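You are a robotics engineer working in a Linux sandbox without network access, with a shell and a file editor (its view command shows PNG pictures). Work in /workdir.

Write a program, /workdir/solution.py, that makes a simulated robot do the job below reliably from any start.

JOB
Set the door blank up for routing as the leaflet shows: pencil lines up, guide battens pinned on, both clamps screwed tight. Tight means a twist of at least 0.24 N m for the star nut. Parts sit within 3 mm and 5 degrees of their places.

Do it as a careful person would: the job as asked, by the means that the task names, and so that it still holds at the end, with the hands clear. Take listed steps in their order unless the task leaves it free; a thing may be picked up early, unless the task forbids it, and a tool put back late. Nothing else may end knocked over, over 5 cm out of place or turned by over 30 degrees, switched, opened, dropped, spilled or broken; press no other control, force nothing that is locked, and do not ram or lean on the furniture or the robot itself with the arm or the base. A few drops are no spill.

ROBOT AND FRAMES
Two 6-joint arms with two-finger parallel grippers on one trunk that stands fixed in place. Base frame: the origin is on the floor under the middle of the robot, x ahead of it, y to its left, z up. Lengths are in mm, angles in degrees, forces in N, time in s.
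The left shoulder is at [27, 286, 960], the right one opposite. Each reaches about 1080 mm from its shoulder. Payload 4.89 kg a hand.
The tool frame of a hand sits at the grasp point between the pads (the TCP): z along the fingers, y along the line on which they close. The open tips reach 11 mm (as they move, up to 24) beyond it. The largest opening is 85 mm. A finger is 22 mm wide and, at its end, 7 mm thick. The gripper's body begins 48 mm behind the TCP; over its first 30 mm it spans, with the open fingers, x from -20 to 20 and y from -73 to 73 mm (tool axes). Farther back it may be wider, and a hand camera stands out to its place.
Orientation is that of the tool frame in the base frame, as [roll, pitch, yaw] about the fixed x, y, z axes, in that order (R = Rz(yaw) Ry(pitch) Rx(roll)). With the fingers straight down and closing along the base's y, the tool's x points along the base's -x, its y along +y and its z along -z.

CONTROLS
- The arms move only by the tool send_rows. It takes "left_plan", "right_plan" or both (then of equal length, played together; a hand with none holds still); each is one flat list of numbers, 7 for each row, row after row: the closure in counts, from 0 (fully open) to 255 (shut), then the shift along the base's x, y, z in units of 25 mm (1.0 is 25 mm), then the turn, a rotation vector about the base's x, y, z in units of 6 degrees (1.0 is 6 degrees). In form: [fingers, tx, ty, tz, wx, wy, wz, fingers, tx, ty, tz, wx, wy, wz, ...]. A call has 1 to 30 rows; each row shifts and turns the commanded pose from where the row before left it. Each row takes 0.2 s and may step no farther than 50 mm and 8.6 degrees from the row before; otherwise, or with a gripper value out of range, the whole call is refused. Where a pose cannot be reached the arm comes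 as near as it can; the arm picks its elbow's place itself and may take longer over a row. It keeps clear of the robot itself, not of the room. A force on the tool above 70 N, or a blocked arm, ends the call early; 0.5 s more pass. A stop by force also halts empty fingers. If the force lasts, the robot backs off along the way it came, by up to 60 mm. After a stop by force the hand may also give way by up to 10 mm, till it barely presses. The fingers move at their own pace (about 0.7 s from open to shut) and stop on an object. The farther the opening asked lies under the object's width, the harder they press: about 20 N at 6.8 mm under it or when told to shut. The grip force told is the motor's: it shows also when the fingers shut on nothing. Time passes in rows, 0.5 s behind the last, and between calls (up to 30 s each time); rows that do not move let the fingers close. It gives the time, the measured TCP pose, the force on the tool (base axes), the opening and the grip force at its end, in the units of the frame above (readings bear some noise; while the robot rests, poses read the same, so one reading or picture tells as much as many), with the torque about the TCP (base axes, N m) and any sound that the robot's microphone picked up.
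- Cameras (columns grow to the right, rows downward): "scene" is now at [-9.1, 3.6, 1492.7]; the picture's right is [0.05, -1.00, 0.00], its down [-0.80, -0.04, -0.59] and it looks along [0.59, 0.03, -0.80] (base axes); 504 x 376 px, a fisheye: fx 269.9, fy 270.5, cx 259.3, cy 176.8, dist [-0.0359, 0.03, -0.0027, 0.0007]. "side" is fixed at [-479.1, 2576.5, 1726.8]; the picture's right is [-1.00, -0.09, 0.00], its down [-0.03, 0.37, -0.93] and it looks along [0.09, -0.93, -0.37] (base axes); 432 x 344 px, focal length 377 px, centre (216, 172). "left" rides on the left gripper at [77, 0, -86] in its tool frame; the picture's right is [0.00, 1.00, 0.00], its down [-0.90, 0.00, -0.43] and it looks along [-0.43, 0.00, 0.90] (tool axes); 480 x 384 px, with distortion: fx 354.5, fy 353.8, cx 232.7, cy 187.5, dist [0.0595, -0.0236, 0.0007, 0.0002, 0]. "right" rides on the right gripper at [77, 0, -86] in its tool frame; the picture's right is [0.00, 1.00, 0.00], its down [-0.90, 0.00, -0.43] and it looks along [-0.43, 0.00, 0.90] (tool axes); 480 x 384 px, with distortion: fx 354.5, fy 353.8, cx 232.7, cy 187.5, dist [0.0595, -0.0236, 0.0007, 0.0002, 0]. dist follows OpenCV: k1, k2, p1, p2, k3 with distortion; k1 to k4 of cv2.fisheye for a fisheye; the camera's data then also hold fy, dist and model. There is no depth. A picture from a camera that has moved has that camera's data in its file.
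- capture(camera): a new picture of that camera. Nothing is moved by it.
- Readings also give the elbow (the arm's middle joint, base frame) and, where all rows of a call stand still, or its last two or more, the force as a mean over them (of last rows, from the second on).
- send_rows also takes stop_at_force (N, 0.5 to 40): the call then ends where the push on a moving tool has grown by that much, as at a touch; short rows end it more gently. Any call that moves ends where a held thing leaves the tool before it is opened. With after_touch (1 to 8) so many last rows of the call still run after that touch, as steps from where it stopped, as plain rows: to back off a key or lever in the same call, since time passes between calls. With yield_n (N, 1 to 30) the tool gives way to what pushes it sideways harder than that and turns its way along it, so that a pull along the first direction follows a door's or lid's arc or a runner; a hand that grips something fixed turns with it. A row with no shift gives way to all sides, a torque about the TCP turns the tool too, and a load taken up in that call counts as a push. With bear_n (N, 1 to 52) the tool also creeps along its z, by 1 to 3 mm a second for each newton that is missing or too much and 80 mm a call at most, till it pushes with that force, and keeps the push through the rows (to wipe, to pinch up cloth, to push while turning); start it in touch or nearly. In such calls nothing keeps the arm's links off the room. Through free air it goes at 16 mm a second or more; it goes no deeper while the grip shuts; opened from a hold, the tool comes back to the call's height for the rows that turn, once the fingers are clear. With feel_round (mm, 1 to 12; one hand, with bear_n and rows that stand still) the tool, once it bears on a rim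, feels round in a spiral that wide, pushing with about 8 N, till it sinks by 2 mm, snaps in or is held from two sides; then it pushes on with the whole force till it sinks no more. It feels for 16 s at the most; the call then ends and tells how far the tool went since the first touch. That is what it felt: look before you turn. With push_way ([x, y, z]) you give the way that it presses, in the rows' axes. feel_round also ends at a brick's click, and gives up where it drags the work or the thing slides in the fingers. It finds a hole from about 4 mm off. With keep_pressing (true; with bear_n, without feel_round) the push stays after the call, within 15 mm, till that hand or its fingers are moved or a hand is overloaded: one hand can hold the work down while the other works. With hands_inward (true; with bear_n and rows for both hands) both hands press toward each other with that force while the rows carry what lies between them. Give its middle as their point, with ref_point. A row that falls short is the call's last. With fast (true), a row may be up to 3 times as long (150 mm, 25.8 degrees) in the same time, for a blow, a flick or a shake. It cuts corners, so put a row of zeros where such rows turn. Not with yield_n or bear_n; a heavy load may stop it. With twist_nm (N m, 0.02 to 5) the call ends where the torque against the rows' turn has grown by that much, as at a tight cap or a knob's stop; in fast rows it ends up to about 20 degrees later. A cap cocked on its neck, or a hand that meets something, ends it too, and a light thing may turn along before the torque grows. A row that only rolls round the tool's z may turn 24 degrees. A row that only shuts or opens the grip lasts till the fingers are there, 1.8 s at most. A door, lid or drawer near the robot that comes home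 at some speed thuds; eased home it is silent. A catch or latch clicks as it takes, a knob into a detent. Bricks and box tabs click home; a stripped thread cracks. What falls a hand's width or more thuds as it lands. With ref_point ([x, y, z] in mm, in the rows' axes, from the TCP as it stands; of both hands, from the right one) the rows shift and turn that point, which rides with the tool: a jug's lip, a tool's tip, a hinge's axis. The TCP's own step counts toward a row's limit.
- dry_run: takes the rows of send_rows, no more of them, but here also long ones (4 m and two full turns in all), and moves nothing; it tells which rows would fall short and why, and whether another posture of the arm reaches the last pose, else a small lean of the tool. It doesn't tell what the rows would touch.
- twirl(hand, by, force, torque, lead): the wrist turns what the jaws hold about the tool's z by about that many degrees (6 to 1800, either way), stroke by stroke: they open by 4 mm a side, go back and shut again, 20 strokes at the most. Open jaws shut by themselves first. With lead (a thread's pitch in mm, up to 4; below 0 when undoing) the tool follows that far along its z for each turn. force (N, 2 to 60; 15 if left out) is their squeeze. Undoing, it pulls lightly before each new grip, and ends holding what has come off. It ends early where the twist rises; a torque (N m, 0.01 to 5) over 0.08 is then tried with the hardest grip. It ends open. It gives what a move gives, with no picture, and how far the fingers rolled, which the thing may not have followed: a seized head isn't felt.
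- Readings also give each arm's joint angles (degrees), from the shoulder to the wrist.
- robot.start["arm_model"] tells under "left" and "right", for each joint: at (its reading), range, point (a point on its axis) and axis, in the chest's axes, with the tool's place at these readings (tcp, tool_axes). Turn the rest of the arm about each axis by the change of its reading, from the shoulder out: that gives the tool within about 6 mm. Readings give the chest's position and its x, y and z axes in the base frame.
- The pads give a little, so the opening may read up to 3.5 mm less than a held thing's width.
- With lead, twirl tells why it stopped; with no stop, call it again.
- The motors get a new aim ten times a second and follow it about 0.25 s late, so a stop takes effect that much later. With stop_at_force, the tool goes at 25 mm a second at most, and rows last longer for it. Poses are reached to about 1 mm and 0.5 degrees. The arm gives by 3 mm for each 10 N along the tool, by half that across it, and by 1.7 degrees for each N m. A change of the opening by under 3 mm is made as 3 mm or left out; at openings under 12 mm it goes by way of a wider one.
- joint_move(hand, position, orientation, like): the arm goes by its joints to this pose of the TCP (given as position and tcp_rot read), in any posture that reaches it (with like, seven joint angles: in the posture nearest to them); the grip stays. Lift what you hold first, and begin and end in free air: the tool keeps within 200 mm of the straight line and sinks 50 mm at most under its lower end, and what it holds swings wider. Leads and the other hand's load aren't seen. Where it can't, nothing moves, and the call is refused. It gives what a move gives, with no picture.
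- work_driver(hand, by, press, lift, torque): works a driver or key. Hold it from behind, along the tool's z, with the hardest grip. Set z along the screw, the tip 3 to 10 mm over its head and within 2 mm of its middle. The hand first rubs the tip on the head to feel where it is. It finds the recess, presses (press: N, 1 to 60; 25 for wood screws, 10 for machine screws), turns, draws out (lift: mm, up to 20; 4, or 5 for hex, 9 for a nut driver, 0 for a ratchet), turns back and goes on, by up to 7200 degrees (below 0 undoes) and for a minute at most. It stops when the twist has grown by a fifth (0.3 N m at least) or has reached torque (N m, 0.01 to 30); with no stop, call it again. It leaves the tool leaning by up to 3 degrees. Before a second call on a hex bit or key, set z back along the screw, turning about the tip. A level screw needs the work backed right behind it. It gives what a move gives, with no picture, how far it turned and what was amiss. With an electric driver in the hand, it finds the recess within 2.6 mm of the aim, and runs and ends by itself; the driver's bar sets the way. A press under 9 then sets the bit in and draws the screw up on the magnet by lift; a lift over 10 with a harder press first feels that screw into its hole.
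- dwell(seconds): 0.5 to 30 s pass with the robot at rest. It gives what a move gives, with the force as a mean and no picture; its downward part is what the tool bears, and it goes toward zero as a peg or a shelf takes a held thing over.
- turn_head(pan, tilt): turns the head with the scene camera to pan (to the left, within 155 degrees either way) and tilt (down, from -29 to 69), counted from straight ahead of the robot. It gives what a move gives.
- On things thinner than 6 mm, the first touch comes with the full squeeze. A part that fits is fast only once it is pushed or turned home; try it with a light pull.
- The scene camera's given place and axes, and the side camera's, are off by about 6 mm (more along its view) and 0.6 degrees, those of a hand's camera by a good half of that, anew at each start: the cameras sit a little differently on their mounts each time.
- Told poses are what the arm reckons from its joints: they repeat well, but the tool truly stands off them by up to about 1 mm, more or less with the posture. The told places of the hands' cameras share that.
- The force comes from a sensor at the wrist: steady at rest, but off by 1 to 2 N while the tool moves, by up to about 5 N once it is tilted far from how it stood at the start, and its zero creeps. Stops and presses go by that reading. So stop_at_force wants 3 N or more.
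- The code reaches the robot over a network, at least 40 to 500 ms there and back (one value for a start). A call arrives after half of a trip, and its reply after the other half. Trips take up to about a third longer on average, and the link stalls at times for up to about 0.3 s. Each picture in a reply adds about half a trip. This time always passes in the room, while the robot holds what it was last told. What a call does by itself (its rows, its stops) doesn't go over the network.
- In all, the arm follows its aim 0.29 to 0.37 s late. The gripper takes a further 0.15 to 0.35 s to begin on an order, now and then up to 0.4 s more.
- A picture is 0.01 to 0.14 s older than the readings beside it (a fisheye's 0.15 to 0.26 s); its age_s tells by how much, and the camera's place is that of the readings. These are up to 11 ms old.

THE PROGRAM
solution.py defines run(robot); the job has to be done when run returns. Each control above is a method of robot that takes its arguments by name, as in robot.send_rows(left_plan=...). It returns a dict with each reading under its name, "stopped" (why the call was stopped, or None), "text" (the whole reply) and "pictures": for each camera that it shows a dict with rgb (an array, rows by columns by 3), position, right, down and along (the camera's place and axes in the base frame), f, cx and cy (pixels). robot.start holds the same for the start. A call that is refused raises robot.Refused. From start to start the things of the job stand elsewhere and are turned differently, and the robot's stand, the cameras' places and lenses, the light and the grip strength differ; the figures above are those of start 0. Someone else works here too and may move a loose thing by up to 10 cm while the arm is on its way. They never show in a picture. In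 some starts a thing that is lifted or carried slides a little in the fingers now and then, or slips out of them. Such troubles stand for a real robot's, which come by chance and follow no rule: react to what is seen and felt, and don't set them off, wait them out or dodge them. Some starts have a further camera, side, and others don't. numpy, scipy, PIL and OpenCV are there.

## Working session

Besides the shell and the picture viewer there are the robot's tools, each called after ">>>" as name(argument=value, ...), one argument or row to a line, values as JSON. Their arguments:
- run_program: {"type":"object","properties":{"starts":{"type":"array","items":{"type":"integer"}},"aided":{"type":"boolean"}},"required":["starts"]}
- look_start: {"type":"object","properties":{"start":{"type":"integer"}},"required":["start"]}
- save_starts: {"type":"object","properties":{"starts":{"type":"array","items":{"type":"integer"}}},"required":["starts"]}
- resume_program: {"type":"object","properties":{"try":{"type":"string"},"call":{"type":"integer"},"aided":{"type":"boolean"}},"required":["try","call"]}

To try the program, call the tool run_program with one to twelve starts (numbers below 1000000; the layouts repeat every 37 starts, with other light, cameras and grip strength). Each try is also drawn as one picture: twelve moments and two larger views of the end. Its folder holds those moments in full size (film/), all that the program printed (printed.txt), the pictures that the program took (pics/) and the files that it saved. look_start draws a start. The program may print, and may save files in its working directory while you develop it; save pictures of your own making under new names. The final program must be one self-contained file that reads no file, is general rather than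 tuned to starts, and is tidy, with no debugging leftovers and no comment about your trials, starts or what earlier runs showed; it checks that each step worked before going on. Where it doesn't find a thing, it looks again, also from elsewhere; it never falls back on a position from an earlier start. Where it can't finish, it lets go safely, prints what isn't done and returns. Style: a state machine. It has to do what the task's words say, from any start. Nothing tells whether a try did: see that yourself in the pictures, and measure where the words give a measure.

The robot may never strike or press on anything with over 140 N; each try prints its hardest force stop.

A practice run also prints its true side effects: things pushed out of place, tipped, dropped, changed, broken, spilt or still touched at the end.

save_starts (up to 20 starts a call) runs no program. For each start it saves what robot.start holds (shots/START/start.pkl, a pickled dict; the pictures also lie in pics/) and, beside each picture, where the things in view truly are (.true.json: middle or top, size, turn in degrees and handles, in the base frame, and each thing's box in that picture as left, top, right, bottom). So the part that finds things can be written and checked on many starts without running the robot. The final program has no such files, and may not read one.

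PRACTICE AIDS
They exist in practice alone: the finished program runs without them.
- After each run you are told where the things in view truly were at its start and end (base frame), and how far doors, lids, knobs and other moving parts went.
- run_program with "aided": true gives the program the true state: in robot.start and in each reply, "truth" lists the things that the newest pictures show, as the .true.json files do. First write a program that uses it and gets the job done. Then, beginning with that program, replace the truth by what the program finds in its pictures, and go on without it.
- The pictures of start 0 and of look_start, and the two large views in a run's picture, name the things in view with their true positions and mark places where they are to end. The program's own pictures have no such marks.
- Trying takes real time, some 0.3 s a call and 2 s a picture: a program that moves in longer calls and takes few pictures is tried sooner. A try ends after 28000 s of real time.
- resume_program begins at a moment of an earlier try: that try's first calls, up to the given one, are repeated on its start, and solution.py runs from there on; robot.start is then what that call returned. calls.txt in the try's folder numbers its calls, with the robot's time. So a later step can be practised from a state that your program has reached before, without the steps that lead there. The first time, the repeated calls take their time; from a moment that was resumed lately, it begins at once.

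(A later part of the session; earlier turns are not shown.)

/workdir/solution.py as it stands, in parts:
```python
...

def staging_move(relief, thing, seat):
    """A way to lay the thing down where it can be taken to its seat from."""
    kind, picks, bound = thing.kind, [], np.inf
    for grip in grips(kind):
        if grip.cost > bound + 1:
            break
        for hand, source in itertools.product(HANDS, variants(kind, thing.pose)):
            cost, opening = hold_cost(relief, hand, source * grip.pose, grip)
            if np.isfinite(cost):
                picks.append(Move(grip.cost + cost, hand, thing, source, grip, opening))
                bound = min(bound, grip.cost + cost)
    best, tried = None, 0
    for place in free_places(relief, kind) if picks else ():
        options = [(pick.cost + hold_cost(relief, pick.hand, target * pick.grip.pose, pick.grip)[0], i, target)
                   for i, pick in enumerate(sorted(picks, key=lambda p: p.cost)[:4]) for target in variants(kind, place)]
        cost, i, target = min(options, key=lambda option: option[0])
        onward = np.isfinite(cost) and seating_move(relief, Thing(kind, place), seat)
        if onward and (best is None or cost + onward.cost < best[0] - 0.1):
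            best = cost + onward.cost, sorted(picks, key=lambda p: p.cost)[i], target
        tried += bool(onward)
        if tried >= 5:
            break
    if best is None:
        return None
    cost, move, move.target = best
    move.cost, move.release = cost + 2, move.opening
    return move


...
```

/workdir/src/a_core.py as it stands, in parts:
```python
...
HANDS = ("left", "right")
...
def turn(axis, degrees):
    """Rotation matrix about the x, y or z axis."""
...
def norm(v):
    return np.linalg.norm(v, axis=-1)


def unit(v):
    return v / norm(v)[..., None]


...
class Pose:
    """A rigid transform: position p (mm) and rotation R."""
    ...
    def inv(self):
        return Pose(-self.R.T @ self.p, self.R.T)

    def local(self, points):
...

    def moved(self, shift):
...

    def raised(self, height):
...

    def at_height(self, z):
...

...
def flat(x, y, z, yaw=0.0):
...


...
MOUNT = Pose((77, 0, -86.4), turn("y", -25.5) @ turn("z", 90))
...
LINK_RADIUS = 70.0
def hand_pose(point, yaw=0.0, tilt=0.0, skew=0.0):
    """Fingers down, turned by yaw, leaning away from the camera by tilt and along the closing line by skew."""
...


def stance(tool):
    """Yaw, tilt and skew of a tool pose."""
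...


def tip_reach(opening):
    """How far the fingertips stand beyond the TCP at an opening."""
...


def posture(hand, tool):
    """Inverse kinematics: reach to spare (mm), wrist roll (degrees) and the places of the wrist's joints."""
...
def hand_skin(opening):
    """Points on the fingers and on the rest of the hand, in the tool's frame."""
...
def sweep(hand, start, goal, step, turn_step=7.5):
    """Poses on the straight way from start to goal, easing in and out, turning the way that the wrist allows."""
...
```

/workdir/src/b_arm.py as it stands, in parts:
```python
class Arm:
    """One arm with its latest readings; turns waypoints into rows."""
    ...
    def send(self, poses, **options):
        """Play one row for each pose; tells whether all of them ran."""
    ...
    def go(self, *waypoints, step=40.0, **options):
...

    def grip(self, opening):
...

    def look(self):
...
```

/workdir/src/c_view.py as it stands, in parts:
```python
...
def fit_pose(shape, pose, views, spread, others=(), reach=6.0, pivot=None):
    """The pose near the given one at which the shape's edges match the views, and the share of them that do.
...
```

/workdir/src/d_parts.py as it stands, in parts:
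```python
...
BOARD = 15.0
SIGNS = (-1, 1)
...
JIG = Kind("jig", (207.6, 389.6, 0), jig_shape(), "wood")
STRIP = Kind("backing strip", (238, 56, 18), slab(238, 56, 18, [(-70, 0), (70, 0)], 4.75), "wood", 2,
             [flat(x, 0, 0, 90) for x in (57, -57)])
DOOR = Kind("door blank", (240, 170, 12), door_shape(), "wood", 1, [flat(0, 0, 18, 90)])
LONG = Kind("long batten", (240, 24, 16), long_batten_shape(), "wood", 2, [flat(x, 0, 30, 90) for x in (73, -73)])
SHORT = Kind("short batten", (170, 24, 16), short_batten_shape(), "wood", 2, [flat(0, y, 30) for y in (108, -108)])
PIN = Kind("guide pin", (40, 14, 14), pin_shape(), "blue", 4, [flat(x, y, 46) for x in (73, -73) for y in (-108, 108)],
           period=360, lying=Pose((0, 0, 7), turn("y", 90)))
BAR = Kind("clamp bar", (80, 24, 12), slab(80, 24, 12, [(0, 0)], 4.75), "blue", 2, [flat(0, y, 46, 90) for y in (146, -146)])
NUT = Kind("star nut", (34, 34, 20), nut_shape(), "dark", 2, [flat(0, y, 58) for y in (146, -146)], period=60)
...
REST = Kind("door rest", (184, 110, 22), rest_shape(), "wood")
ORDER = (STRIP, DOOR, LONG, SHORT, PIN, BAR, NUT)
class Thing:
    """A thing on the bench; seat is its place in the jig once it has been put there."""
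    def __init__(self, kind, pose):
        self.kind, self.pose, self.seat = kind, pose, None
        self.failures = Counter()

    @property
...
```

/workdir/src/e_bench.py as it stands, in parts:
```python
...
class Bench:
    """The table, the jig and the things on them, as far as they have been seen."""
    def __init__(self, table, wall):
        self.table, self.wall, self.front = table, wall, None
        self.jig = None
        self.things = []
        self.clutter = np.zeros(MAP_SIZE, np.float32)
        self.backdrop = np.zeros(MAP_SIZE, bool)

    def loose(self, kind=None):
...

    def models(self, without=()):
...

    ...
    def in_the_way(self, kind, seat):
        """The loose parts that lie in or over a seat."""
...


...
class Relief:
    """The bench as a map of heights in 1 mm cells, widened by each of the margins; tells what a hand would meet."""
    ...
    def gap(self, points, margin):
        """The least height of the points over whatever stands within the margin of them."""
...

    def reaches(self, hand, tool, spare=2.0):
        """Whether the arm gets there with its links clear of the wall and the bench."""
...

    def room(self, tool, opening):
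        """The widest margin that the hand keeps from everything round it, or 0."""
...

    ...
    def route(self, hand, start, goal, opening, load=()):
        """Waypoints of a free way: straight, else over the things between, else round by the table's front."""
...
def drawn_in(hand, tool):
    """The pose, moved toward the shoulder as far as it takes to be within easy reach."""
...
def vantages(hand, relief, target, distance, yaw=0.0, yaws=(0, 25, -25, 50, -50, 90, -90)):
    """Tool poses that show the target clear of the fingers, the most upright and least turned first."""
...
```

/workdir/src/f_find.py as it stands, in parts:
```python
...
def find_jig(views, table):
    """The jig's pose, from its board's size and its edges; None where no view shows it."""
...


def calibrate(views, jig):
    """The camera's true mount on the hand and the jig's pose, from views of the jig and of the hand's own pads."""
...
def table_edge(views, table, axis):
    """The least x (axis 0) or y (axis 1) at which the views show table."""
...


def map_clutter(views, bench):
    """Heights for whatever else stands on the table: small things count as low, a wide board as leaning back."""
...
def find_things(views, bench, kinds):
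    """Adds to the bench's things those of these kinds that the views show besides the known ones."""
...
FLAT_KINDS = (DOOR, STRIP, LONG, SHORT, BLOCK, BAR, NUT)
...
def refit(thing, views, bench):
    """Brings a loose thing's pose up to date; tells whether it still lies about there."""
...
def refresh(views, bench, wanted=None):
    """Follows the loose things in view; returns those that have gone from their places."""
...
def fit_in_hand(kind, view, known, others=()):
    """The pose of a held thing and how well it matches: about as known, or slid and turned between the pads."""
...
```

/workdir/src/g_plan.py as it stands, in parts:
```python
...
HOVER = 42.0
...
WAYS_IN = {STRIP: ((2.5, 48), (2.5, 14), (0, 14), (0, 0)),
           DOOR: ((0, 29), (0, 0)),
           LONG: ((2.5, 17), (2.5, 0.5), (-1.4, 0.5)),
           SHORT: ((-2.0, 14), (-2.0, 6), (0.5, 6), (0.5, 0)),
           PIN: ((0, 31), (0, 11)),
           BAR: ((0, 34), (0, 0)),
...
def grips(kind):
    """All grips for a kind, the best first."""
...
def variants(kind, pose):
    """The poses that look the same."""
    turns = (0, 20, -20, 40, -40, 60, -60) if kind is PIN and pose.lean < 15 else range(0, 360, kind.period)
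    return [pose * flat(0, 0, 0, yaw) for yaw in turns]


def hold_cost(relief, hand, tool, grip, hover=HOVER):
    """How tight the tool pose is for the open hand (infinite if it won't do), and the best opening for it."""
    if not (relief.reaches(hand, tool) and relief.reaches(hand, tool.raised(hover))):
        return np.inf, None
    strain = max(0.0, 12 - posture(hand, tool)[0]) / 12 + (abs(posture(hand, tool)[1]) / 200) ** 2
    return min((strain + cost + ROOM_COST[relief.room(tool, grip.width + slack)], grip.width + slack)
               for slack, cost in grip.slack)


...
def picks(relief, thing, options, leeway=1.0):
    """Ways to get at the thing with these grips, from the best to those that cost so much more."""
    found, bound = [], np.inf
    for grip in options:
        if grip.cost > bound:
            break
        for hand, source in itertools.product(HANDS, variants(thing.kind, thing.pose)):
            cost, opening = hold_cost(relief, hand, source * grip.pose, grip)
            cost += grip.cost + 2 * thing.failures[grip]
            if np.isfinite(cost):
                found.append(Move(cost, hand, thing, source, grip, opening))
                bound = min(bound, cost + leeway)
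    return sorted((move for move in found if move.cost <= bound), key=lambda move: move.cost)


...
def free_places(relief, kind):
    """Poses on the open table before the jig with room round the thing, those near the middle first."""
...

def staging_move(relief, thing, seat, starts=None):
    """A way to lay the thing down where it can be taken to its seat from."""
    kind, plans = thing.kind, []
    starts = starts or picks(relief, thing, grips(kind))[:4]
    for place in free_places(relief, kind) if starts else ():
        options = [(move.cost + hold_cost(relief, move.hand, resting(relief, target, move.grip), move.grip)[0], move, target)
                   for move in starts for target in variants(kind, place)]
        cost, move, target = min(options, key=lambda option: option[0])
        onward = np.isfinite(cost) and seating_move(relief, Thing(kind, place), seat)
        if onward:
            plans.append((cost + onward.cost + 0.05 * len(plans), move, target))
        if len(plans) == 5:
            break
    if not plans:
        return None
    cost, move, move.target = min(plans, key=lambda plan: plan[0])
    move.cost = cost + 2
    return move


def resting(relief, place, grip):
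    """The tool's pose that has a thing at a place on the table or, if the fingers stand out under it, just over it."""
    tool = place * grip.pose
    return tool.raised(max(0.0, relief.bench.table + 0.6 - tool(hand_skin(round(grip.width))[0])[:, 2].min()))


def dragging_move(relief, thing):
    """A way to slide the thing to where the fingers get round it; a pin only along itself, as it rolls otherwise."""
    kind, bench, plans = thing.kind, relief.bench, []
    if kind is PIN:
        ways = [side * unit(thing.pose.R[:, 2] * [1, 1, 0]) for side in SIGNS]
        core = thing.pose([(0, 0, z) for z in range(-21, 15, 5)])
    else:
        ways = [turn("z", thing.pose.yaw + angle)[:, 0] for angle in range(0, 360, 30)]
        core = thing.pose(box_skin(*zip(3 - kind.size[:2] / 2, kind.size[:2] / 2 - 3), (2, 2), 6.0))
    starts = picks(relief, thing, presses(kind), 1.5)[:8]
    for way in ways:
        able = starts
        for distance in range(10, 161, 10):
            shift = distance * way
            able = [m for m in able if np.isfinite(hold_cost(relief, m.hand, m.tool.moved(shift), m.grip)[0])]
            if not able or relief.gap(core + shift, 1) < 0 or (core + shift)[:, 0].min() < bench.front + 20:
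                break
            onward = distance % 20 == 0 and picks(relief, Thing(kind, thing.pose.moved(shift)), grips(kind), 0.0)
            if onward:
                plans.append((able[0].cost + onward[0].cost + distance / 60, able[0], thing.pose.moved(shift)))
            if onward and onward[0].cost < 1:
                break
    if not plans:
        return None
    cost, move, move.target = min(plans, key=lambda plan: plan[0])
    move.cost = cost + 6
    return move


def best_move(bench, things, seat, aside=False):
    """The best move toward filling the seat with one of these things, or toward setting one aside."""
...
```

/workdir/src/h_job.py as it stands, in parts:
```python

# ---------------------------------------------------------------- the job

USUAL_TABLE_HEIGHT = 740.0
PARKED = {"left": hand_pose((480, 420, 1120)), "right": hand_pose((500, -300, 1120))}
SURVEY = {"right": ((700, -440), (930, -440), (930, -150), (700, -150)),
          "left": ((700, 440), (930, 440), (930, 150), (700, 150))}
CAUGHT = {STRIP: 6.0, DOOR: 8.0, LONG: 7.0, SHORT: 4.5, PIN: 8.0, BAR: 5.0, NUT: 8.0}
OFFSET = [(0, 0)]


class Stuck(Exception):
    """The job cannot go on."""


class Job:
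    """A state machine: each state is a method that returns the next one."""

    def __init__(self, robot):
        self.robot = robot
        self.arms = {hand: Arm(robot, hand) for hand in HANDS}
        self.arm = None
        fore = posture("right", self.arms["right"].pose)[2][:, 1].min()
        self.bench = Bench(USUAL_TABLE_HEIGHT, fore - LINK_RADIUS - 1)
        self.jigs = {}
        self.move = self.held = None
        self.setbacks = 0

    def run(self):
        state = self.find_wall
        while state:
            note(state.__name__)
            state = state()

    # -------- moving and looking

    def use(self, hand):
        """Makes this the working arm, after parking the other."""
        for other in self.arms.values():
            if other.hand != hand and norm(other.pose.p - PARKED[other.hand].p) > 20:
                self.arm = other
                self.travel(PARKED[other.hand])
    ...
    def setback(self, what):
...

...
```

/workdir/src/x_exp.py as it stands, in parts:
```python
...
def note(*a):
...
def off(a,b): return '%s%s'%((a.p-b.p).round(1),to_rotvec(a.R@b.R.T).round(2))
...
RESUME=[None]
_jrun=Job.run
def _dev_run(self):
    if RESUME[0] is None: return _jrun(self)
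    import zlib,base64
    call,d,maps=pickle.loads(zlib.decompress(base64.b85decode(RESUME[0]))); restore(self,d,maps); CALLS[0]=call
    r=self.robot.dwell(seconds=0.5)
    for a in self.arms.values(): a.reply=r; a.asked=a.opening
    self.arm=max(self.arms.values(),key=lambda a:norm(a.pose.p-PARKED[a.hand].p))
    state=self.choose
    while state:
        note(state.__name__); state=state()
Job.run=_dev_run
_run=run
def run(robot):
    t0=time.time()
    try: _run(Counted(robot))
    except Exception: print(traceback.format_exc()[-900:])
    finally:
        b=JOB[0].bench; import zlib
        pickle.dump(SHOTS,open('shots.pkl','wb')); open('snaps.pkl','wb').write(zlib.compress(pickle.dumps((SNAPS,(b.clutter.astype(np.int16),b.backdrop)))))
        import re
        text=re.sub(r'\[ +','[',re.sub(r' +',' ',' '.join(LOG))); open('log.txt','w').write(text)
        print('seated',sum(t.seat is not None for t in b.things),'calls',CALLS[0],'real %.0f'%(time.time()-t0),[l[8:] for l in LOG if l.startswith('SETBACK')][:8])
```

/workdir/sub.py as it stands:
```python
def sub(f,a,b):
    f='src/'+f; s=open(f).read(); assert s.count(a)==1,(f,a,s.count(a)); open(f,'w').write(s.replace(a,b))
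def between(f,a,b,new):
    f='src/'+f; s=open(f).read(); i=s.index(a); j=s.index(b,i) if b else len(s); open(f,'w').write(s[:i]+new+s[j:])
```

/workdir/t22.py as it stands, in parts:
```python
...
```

```bash
cd /workdir && python3 - <<'E'
from sub import *
sub('d_parts.py','''        self.failures = Counter()
''','')
sub('e_bench.py','''        self.things = []
''','''        self.things = []
        self.failed_grips = Counter()
''')
sub('g_plan.py','2 * thing.failures[grip]','1.5 * relief.bench.failed_grips[grip]')
sub('g_plan.py','''    turns = (0, 20, -20, 40, -40, 60, -60) if kind is PIN and pose.lean < 15 else range(0, 360, kind.period)
    return [pose * flat(0, 0, 0, yaw) for yaw in turns]''','''    return [pose * flat(0, 0, 0, yaw) for yaw in range(0, 360, 20 if kind is PIN and pose.lean < 50 else kind.period)]''')
sub('g_plan.py','''    strain = max(0.0, 12 - posture(hand, tool)[0]) / 12 + (abs(posture(hand, tool)[1]) / 200) ** 2
''','''    reach, roll, _ = posture(hand, tool)
    strain = max(0.0, 12 - reach) / 12 + (roll / 200) ** 2 + max(0.0, 130 - tool.lean) / 5
''')
sub('g_plan.py','''resting(relief, target, move.grip), move.grip)[0], move, target)''','''resting(bench, target * move.grip.pose, move.grip), move.grip)[0],
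                    move, target)''')
sub('g_plan.py','''def staging_move(relief, thing, seat, starts=None):''','''def staging_move(relief, thing, seat):''')
sub('g_plan.py','''    kind, plans = thing.kind, []
    starts = starts or picks(relief, thing, grips(kind))[:4]''','''    kind, bench, plans = thing.kind, relief.bench, []
    starts = picks(relief, thing, grips(kind))[:4]''')
between('g_plan.py','def resting(','def dragging_move','''def resting(bench, tool, grip):
    """The tool's pose, raised if the fingers would stand in the table."""
    return tool.raised(max(0.0, bench.table + 0.6 - tool(hand_skin(round(grip.width))[0])[:, 2].min()))


''')
open('src/h_job.py','w').write('''

# ---------------------------------------------------------------- the job

USUAL_TABLE_HEIGHT = 740.0
PARKED = {"left": hand_pose((480, 420, 1120)), "right": hand_pose((500, -300, 1120))}
SURVEY = {"right": ((700, -440), (930, -440), (930, -150), (700, -150)),
          "left": ((700, 440), (930, 440), (930, 150), (700, 150))}
CAUGHT = {STRIP: 6.0, DOOR: 8.0, LONG: 7.0, SHORT: 4.5, PIN: 8.0, BAR: 5.0, NUT: 8.0}
PRESS_DOWN = [0.0, 0.0, -1.0]
TRIES_PER_PART = 10


class Setback(Exception):
    """A step has failed; the job goes on from a fresh plan."""


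class Job:
    """A state machine: each state is a method that returns the next one."""

    def __init__(self, robot):
        self.robot = robot
        self.arms = {hand: Arm(robot, hand) for hand in HANDS}
        self.arm = self.arms["right"]
        fore = posture("right", self.arm.pose)[2][:, 1].min()
        self.bench = Bench(USUAL_TABLE_HEIGHT, fore - LINK_RADIUS - 1)
        self.jigs = {}
        self.move = self.held = None
        self.setbacks = []

    def run(self, state):
        while state:
            note(state.__name__)
            try:
                state = state()
            except (Setback, self.robot.Refused) as why:
                note("SETBACK", why)
                self.setbacks.append(str(why))
                state = self.recover if len(self.setbacks) <= TRIES_PER_PART else self.give_up

    # -------- moving and looking

    def use(self, hand):
        """Makes this the working arm, after parking the other."""
        for other in self.arms.values():
            if other.hand != hand and norm(other.pose.p - PARKED[other.hand].p) > 20:
                self.arm = other
                self.travel(PARKED[other.hand])
        self.arm = self.arms[hand]
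        self.bench.jig = self.jigs.get(hand, self.bench.jig)

    def travel(self, goal, opening=None):
        """Takes the working hand, with what it holds, to the goal by a free way; tells whether there was one."""
        arm, carrying = self.arm, self.held is not None
        relief = Relief(self.bench, [self.move.thing] if carrying else ())
        load = [self.held(self.move.thing.kind.skin)] if carrying else ()
        way = relief.route(arm.hand, arm.pose, goal, max(arm.opening, opening or 0), load)
        if way is None:
            note("no way", arm.pose, goal)
            return False
        arm.asked = arm.asked if opening is None else opening
        if not arm.go(*way, step=32.0 if carrying else 48.0):
            raise Setback("the %s arm was stopped on its way: %s" % (arm.hand, arm.reply["stopped"]))
        if carrying:
            self.keep_hold()
        return True

    def withdraw(self):
        """Raises the hand until it could open wide."""
        arm, relief = self.arm, Relief(self.bench)
        way = [arm.pose]
        while len(way) < 8 and (len(way) < 3 or relief.gap(way[-1](np.vstack(hand_skin(85))), 8) < 12):
            way.append(way[-1].raised(20))
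        arm.go(way[2], drawn_in(arm.hand, way[-1]))

    def look_at(self, target, distance, **choice):
        """A view of the target by the working hand, as a list: empty where it finds no place to look from."""
        for tool in itertools.islice(vantages(self.arm.hand, Relief(self.bench), np.array(target, float), distance, **choice), 6):
            if self.travel(tool, 85.0):
                return [self.arm.look()]
        return []

    def look_round(self, target, distance):
        """Two views of the target from places apart."""
        yaw = 0.5 * stance(self.arm.pose)[0]
        return [view for side in SIGNS for view in self.look_at(target + (0, 0.18 * side * distance, 0), distance, yaw=yaw)]

    def scan(self):
        """Views of the whole table, from a little elsewhere after each setback."""
        views, shift = [], 45 * turn("z", 100 * len(self.setbacks))[:, 0] * bool(self.setbacks)
        for hand in ("right", "left"):
            self.use(hand)
            for x, y in SURVEY[hand]:
                views += self.look_at(shift + (x, y, self.bench.table), 400.0)
        return views

    # -------- getting to know the bench

    def find_wall(self):
        """The table's right edge tells how far the right arm may go."""
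        self.use("right")
        views = self.look_at((780, -520, self.bench.table), 480.0)
        edge = views and table_edge(views, self.bench.table, 1)
        if edge:
            self.bench.wall = min(self.bench.wall, edge - 10)
        return self.survey

    def survey(self):
        """Finds the jig, learns from it how each hand's camera sits, and maps the table."""
        bench, views, jigs = self.bench, self.scan(), {}
        bench.jig = find_jig(views, bench.table)
        if bench.jig is None:
            raise Setback("the jig was not found")
        for hand, side in (("left", 1), ("right", -1)):
            self.use(hand)
            own = [view for view in views if view.hand == hand]
            for yaw in (70, 0, -75):
                own += self.look_at(bench.jig((-20, side * 50, 15)), 300.0, yaw=side * yaw, yaws=(0, 10, -10))
            self.arm.mount, jigs[hand], support = calibrate(own, bench.jig)
            note(hand, self.arm.mount.p - MOUNT.p, jigs[hand], support)
            if support < 0.7:
                raise Setback("the jig's edges don't match in the %s hand's pictures" % hand)
        bench.jig, bench.table = jigs["right"], np.mean([jig.p[2] for jig in jigs.values()]) - BOARD
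        wall, bench.front = (table_edge(views, bench.table, axis) for axis in (1, 0))
        if wall is None or bench.front is None:
            raise Setback("the table's edges were not found")
        bench.wall, self.jigs = wall - 15, jigs
        self.take_stock(views)
        return self.choose

    def take_stock(self, views):
        for kinds in (FLAT_KINDS, (PIN,)):
            find_things(views, self.bench, kinds)
            map_clutter(views, self.bench)
        note(self.bench.table, self.bench.wall, self.bench.front, len(self.bench.things))

    def search(self):
        """Looks over the whole table again."""
        views, kind = self.scan(), self.next_seat()[0]
        refresh(views, self.bench)
        self.take_stock(views)
        if not self.bench.loose(kind):
            raise Setback("a %s was not found" % kind.name)
        return self.choose

    # -------- taking a part

    def next_seat(self, kinds=ORDER):
        filled = [thing.seat for thing in self.bench.things]
        return next(((kind, seat) for kind in kinds for seat in kind.seats if seat not in filled), (None, None))

    def plan(self, things):
        kind = things[0].kind
        self.move = best_move(self.bench, things, self.next_seat([kind])[1], aside=kind is not self.next_seat()[0])
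        if self.move is None:
            self.bench.things = [thing for thing in self.bench.things if thing not in things]
            raise Setback("no grip was found for a " + kind.name)

    def choose(self):
        self.move = None
        kind, seat = self.next_seat()
        if kind is None:
            return self.finish
        things = self.bench.in_the_way(kind, seat)[:1] or self.bench.loose(kind)
        if not things:
            return self.search
        self.plan(things)
        note(self.move.hand, self.move.thing, stance(self.move.tool), "cost %.1f" % self.move.cost, self.move.seat)
        return self.approach

    def approach(self):
        """Looks at the thing from above, and once more from just over the grip, as it may have been moved."""
        bench, thing = self.bench, self.move.thing
        self.use(self.move.hand)
        views = self.look_at(thing.pose.p, 170.0 + 0.55 * thing.kind.size[0], yaw=stance(self.move.tool)[0] * 0.6)
        if views and thing in refresh(views, bench, thing):
            return self.look_about
        self.plan([thing])
        move = self.move
        self.use(move.hand)
        if not self.travel(move.tool.raised(HOVER), move.opening):
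            raise Setback("there was no way to the " + thing.kind.name)
        before = move.tool
        if not refit(thing, [self.arm.look()], bench) or norm(move.tool.p - before.p) > 3:
            raise Setback("the %s has moved" % thing.kind.name)
        note(thing, move.tool.p - before.p, stance(move.tool), move.opening)
        return self.grasp if move.grip.width else self.drag

    def look_about(self):
        """Looks farther round the place that a thing has gone from."""
        thing = self.move.thing
        if sum(t.kind is thing.kind for t in self.bench.things) < thing.kind.count:
            refresh(self.look_round(thing.pose.p, 380.0), self.bench)
        self.move = None
        raise Setback("the %s was not where it had been seen" % thing.kind.name)

    def drag(self):
        """Bears on the thing with the shut fingertips and slides it along."""
        move, arm = self.move, self.arm
        arm.go(move.tool.raised(7), step=12.0)
        arm.go(move.tool.raised(-4), step=1.5, stop_at_force=3.0)
        note("touch", off(arm.pose, move.tool), arm.force)
        way = sweep(arm.hand, arm.pose, arm.pose.moved(move.target.p - move.thing.pose.p), 8.0)
        arm.send([arm.pose] * 3 + way + way[-1:], bear_n=4.0, push_way=PRESS_DOWN)
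        note("dragged", arm.reply["stopped"], off(arm.pose, way[-1]), arm.force)
        move.thing.pose = move.target
        self.bench.failed_grips[move.grip] += 1
        self.withdraw()
        return self.choose

    def holding(self):
        width = self.move.grip.width
        return max(1.5, width - 4) < self.arm.opening < width + 4

    def keep_hold(self):
        if not self.holding():
            raise Setback("the %s slipped out" % self.move.thing.kind.name)

    def grasp(self):
        move, arm = self.move, self.arm
        arm.go(move.tool.raised(24))
        if arm.go(move.tool, step=8.0, stop_at_force=5.0) or arm.pose.p[2] < move.tool.p[2] + 1.0:
            note("at", off(arm.pose, move.tool))
            miss = move.tool.local(arm.pose.p) * [1, 0, 1]
            arm.grip(max(0.0, move.grip.width - 10))
            note("width", arm.opening, arm.force)
            if self.holding():
                self.held = move.grip.pose.inv().moved(-miss)
                arm.go(arm.pose.raised(HOVER - 12), step=12.0)
                if move.thing.kind is DOOR and not self.bench.loose(REST):
                    self.bench.things.append(Thing(REST, move.thing.pose.at_height(self.bench.table)))
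                self.keep_hold()
                return self.lay_down if move.seat is None else self.carry
            arm.grip(move.opening)
        raise Setback("the grip on the %s missed" % move.thing.kind.name)

    def lay_down(self):
        """Lays the held thing on the place planned for it, else on any free one."""
        move, arm, bench = self.move, self.arm, self.bench
        relief, kind = Relief(bench, [move.thing]), move.thing.kind
        places = [move.target] * (move.seat is None) + [v for p in itertools.islice(free_places(relief, kind), 40) for v in variants(kind, p)]
        for hold, place in itertools.product((self.held.inv(), move.grip.pose), places):
            goal = resting(bench, place * hold, move.grip)
            cost, opening = hold_cost(relief, arm.hand, goal, move.grip)
            if cost < 6 and self.travel(goal.raised(20)):
                arm.go(goal.raised(0.3), step=4.0, stop_at_force=4.0)
                move.thing.pose, self.held = place, None
                arm.grip(opening)
                self.withdraw()
                return self.choose
        raise Setback("there was no place to lay the %s down" % kind.name)

    # -------- putting a part into its seat

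    def feel_load(self, view):
        """Measures how the thing sits between the pads."""
        thing, known = self.move.thing, view.tool * self.held
        pose, support = fit_in_hand(thing.kind, view, known, self.bench.models([thing]))
        note("in hand", off(pose, known), "%.2f" % support)
        if support > 0.55:
            self.held = view.tool.inv() * pose

    def over_seat(self, inward, height, offset=(0, 0)):
        """The tool's pose that has the held part at a point of its way into the seat."""
        move = self.move
        toward = -np.sign(move.seat.p) * ((0, 1, 0) if move.thing.kind is SHORT else (1, 0, 0))
        return self.bench.jig * move.target.moved(inward * toward + (*offset, height)) * self.held.inv()

    def carry(self):
        kind = self.move.thing.kind
        if kind is not PIN:
            self.feel_load(self.arm.look())
        inward, height = WAYS_IN[kind][0]
        if not self.travel(self.over_seat(inward, height + 4)):
            raise Setback("there was no way to the seat of the " + kind.name)
        return self.insert if kind is PIN else self.seat

    def sight_seat(self):
        """Measures the held part and the jig afresh from where the hand hovers."""
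        move, arm, bench = self.move, self.arm, self.bench
        view = arm.look()
        self.feel_load(view)
        others = bench.models([move.thing])[1:] + [(move.thing.kind.shape, view.tool * self.held)]
        jig, support = fit_pose(JIG.shape, self.jigs[arm.hand], [view], (0.4, 0.4, 0.3, 0, 0, 0.1), others, 4.0)
        note("jig", off(jig, self.jigs[arm.hand]), "%.2f" % support)
        bench.jig = jig if support > 0.6 else self.jigs[arm.hand]
        relief, last = Relief(bench, [move.thing]), self.over_seat(*WAYS_IN[move.thing.kind][-1])
        if not relief.reaches(arm.hand, last, 0.0) or not relief.room(last.raised(1.5), move.grip.width):
            raise Setback("the %s has slid too far in the fingers" % move.thing.kind.name)

    def feel_about(self, middle, radius):
        """Bears lightly on a part that has caught and circles round the middle, so that it drops in."""
        z, rows = self.arm.pose.p[2], []
        for i in range(24):
            size, angle = radius * min(1.0, (i + 2) / 14, (23 - i) / 3), i * np.pi / 3.5
            swing = turn("z", 0.3 * size * np.sin(1.7 * angle))
            rows.append(Pose((*(middle.p[:2] + size * np.array([np.cos(angle), np.sin(angle)])), z), swing @ middle.R))
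        self.arm.send(rows, bear_n=5.0, push_way=PRESS_DOWN)

    def lower(self, inward, height):
        """Takes the held part to the next point of its way in; tells whether it got there."""
        arm, goal = self.arm, self.over_seat(inward, height)
        if arm.pose.p[2] < goal.p[2] + 1.5:
            return arm.go(goal, step=3.0)
        for radius in (1.2, 2.2, None):
            went = arm.go(goal, step=2.0, stop_at_force=4.5)
            note("   ", height, went, off(arm.pose, goal), arm.force)
            self.keep_hold()
            if arm.pose.p[2] < goal.p[2] + 1.2:
                return True
            if radius is None or self.move.thing.kind is NUT:
                return False
            self.feel_about(goal, radius)
            note("felt", arm.reply["stopped"], off(arm.pose, goal), arm.force)

    def is_down(self):
        """Whether all of the held part has come down to where it is to be let go."""
        self.keep_hold()
        move, view = self.move, self.arm.look()
        self.feel_load(view)
        kind = move.thing.kind
        place = (self.bench.jig * move.target).raised(WAYS_IN[kind][-1][1])
        miss = place.local(view.tool(self.held(kind.skin))) - kind.skin
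        note("miss", miss.min(0), miss.max(0))
        return miss[:, 2].max() < CAUGHT[kind]

    def seat(self):
        kind, arm = self.move.thing.kind, self.arm
        (inward, height), *way = WAYS_IN[kind]
        for _ in range(3):
            self.sight_seat()
            arm.go(self.over_seat(inward, height - 2), step=6.0)
            if all(self.lower(*point) for point in way) and kind is SHORT:
                self.feel_about(self.over_seat(0.3, 0), 1.1)
            if self.is_down():
                return self.release
            note("CAUGHT")
            arm.go(arm.pose.at_height(self.over_seat(inward, height + 4).p[2]), self.over_seat(inward, height + 4), step=12.0)
            self.keep_hold()
        raise Setback("the %s would not go into its seat" % kind.name)

    def insert(self):
        """Tries the pin's tip in its hole, then a little nearer and farther as the camera sees it."""
        arm = self.arm
        ahead = self.bench.jig.R.T @ unit(arm.pose.R[:, 2] * [1, 1, 0])
        for shift in (0, -2.5, 2.5, -5, 5):
            self.sight_seat()
            over, entered, deep = (self.over_seat(0, height, shift * ahead[:2]) for height in (28, 21, 11))
            arm.go(over, step=4.0)
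            went = arm.go(entered, step=1.0, stop_at_force=3.5) and arm.go(deep, step=2.0, stop_at_force=6.0)
            note(shift, went, off(arm.pose, deep), arm.force)
            if self.is_down():
                return self.release
            note("CAUGHT")
            arm.go(arm.pose.at_height(over.p[2] + 7), step=8.0)
            self.keep_hold()
        raise Setback("a pin would not go into its hole")

    def release(self):
        move = self.move
        move.thing.pose, move.thing.seat, self.held = self.bench.jig * move.target, move.seat, None
        if move.thing.kind is NUT:
            return self.screw
        self.arm.grip(move.release)
        if move.thing.kind is PIN:
            return self.push_home
        self.withdraw()
        return self.check

    def push_home(self):
        """Presses on the pin's head with the lower corner of the shut fingertips."""
        move, arm = self.move, self.arm
        arm.go(arm.pose.raised(22), step=10.0)
        arm.grip(0.0)
        home = Pose(move.thing.pose((0, 0, 14)), arm.pose.R) * Pose((-11, 0, -tip_reach(0)))
        arm.go(home.raised(18))
        went = arm.go(home.raised(-4), step=2.0, stop_at_force=10.0)
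        note("pushed", went, arm.pose.p - home.p, arm.force)
        if arm.pose.p[2] > home.p[2] + 1.0:
            arm.send([arm.pose] * 10, bear_n=25.0, push_way=PRESS_DOWN)
            note("pushed harder", arm.pose.p - home.p, arm.force)
        self.withdraw()
        return self.check

    def screw(self):
        arm = self.arm
        for _ in range(5):
            arm.reply = self.robot.twirl(hand=arm.hand, by=1800, force=15, torque=0.35, lead=1.25)
            note(arm.reply["stopped"], arm.pose.p - self.move.thing.pose(self.move.grip.pose.p))
            if arm.reply["stopped"]:
                break
        arm.asked = arm.opening
        self.withdraw()
        return self.check

    def check(self):
        thing, bench = self.move.thing, self.bench
        views = self.look_round(thing.pose.p, 200.0 + 0.5 * thing.kind.size[0])
        jig, _ = fit_pose(JIG.shape, self.jigs[self.arm.hand], views, (0.6, 0.6, 0.4, 0, 0, 0.1), bench.models()[1:], 4.0)
        pose, support = fit_pose(thing.kind.shape, jig * self.move.target, views, (2, 2, 3, 2, 2, 1), bench.models([thing]))
        note("CHECK", thing.kind.name, off(pose, jig * self.move.target), "%.2f" % support)
        self.setbacks.clear()
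        bench.failed_grips.clear()
        return self.choose

    # -------- setbacks and the end

    def recover(self):
        if not self.jigs:
            return self.survey
        if self.move:
            self.bench.failed_grips[self.move.grip] += 1
        if self.held is not None:
            return self.lay_down if self.holding() else self.retrieve
        self.withdraw()
        return self.choose

    def retrieve(self):
        """Looks for the thing that has slipped out, round where it fell."""
        thing, bench = self.move.thing, self.bench
        spot, self.held = (self.arm.pose * self.held).p, None
        note("FELL", spot)
        bench.things.remove(thing)
        self.withdraw()
        count = len(bench.things)
        find_things(self.look_round(np.r_[spot[:2], bench.table + 20], 380.0), bench, [thing.kind])
        return self.choose if len(bench.things) > count else self.give_up

    def give_up(self):
        arm = self.arm
        print("Stopped:", self.setbacks[-1])
        if self.held is not None:
            arm.go(arm.pose.raised(-150), step=4.0, stop_at_force=4.0)
            arm.grip(self.move.opening)
            self.held = None
        self.withdraw()
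        self.setbacks = []
        return self.finish

    def finish(self):
        self.use("left")
        self.use("right")
        for kind in ORDER:
            missing = len(kind.seats) - sum(t.kind is kind and t.seat is not None for t in self.bench.things)
            if missing:
                print("Not done: %d x %s" % (missing, kind.name))
        return None


def run(robot):
    job = Job(robot)
    job.run(job.find_wall)
''')
s=open('src/x_exp.py').read()
s=s.replace("""def _dev_run(self):
    if RESUME[0] is None: return _jrun(self)""","""def _dev_run(self,state):
    if RESUME[0] is None: return _jrun(self,state)""").replace("""    state=self.choose
    while state:
        note(state.__name__); state=state()
""","""    _jrun(self,self.choose)
""").replace("[l[8:] for l in LOG if l.startswith('SETBACK')][:8]","[l[8:60] for l in LOG if l.startswith('SETBACK')][:8],'caught',sum(l.startswith('CAUGHT') for l in LOG)")
open('src/x_exp.py','w').write(s)
E
python3 t22.py 'runs/012_start26'; ./build.sh src/x_exp.py
```

```text
[0.86, 0.82, 0.7, 0.67] runs/012_start26 16 11s [] [guide pin at (727.4, 318.7, 764.4; yaw 133.00, lean 19.81)]
     6s ~short:r c7.8 t-15 s-7 o32 | ~pin:r c2.3 t0 s0 o32 | ~pin:l c4.0 t-48 s4 o32 | ~nut:r c2.0 t0 s0 o50
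1788 solution.py
```

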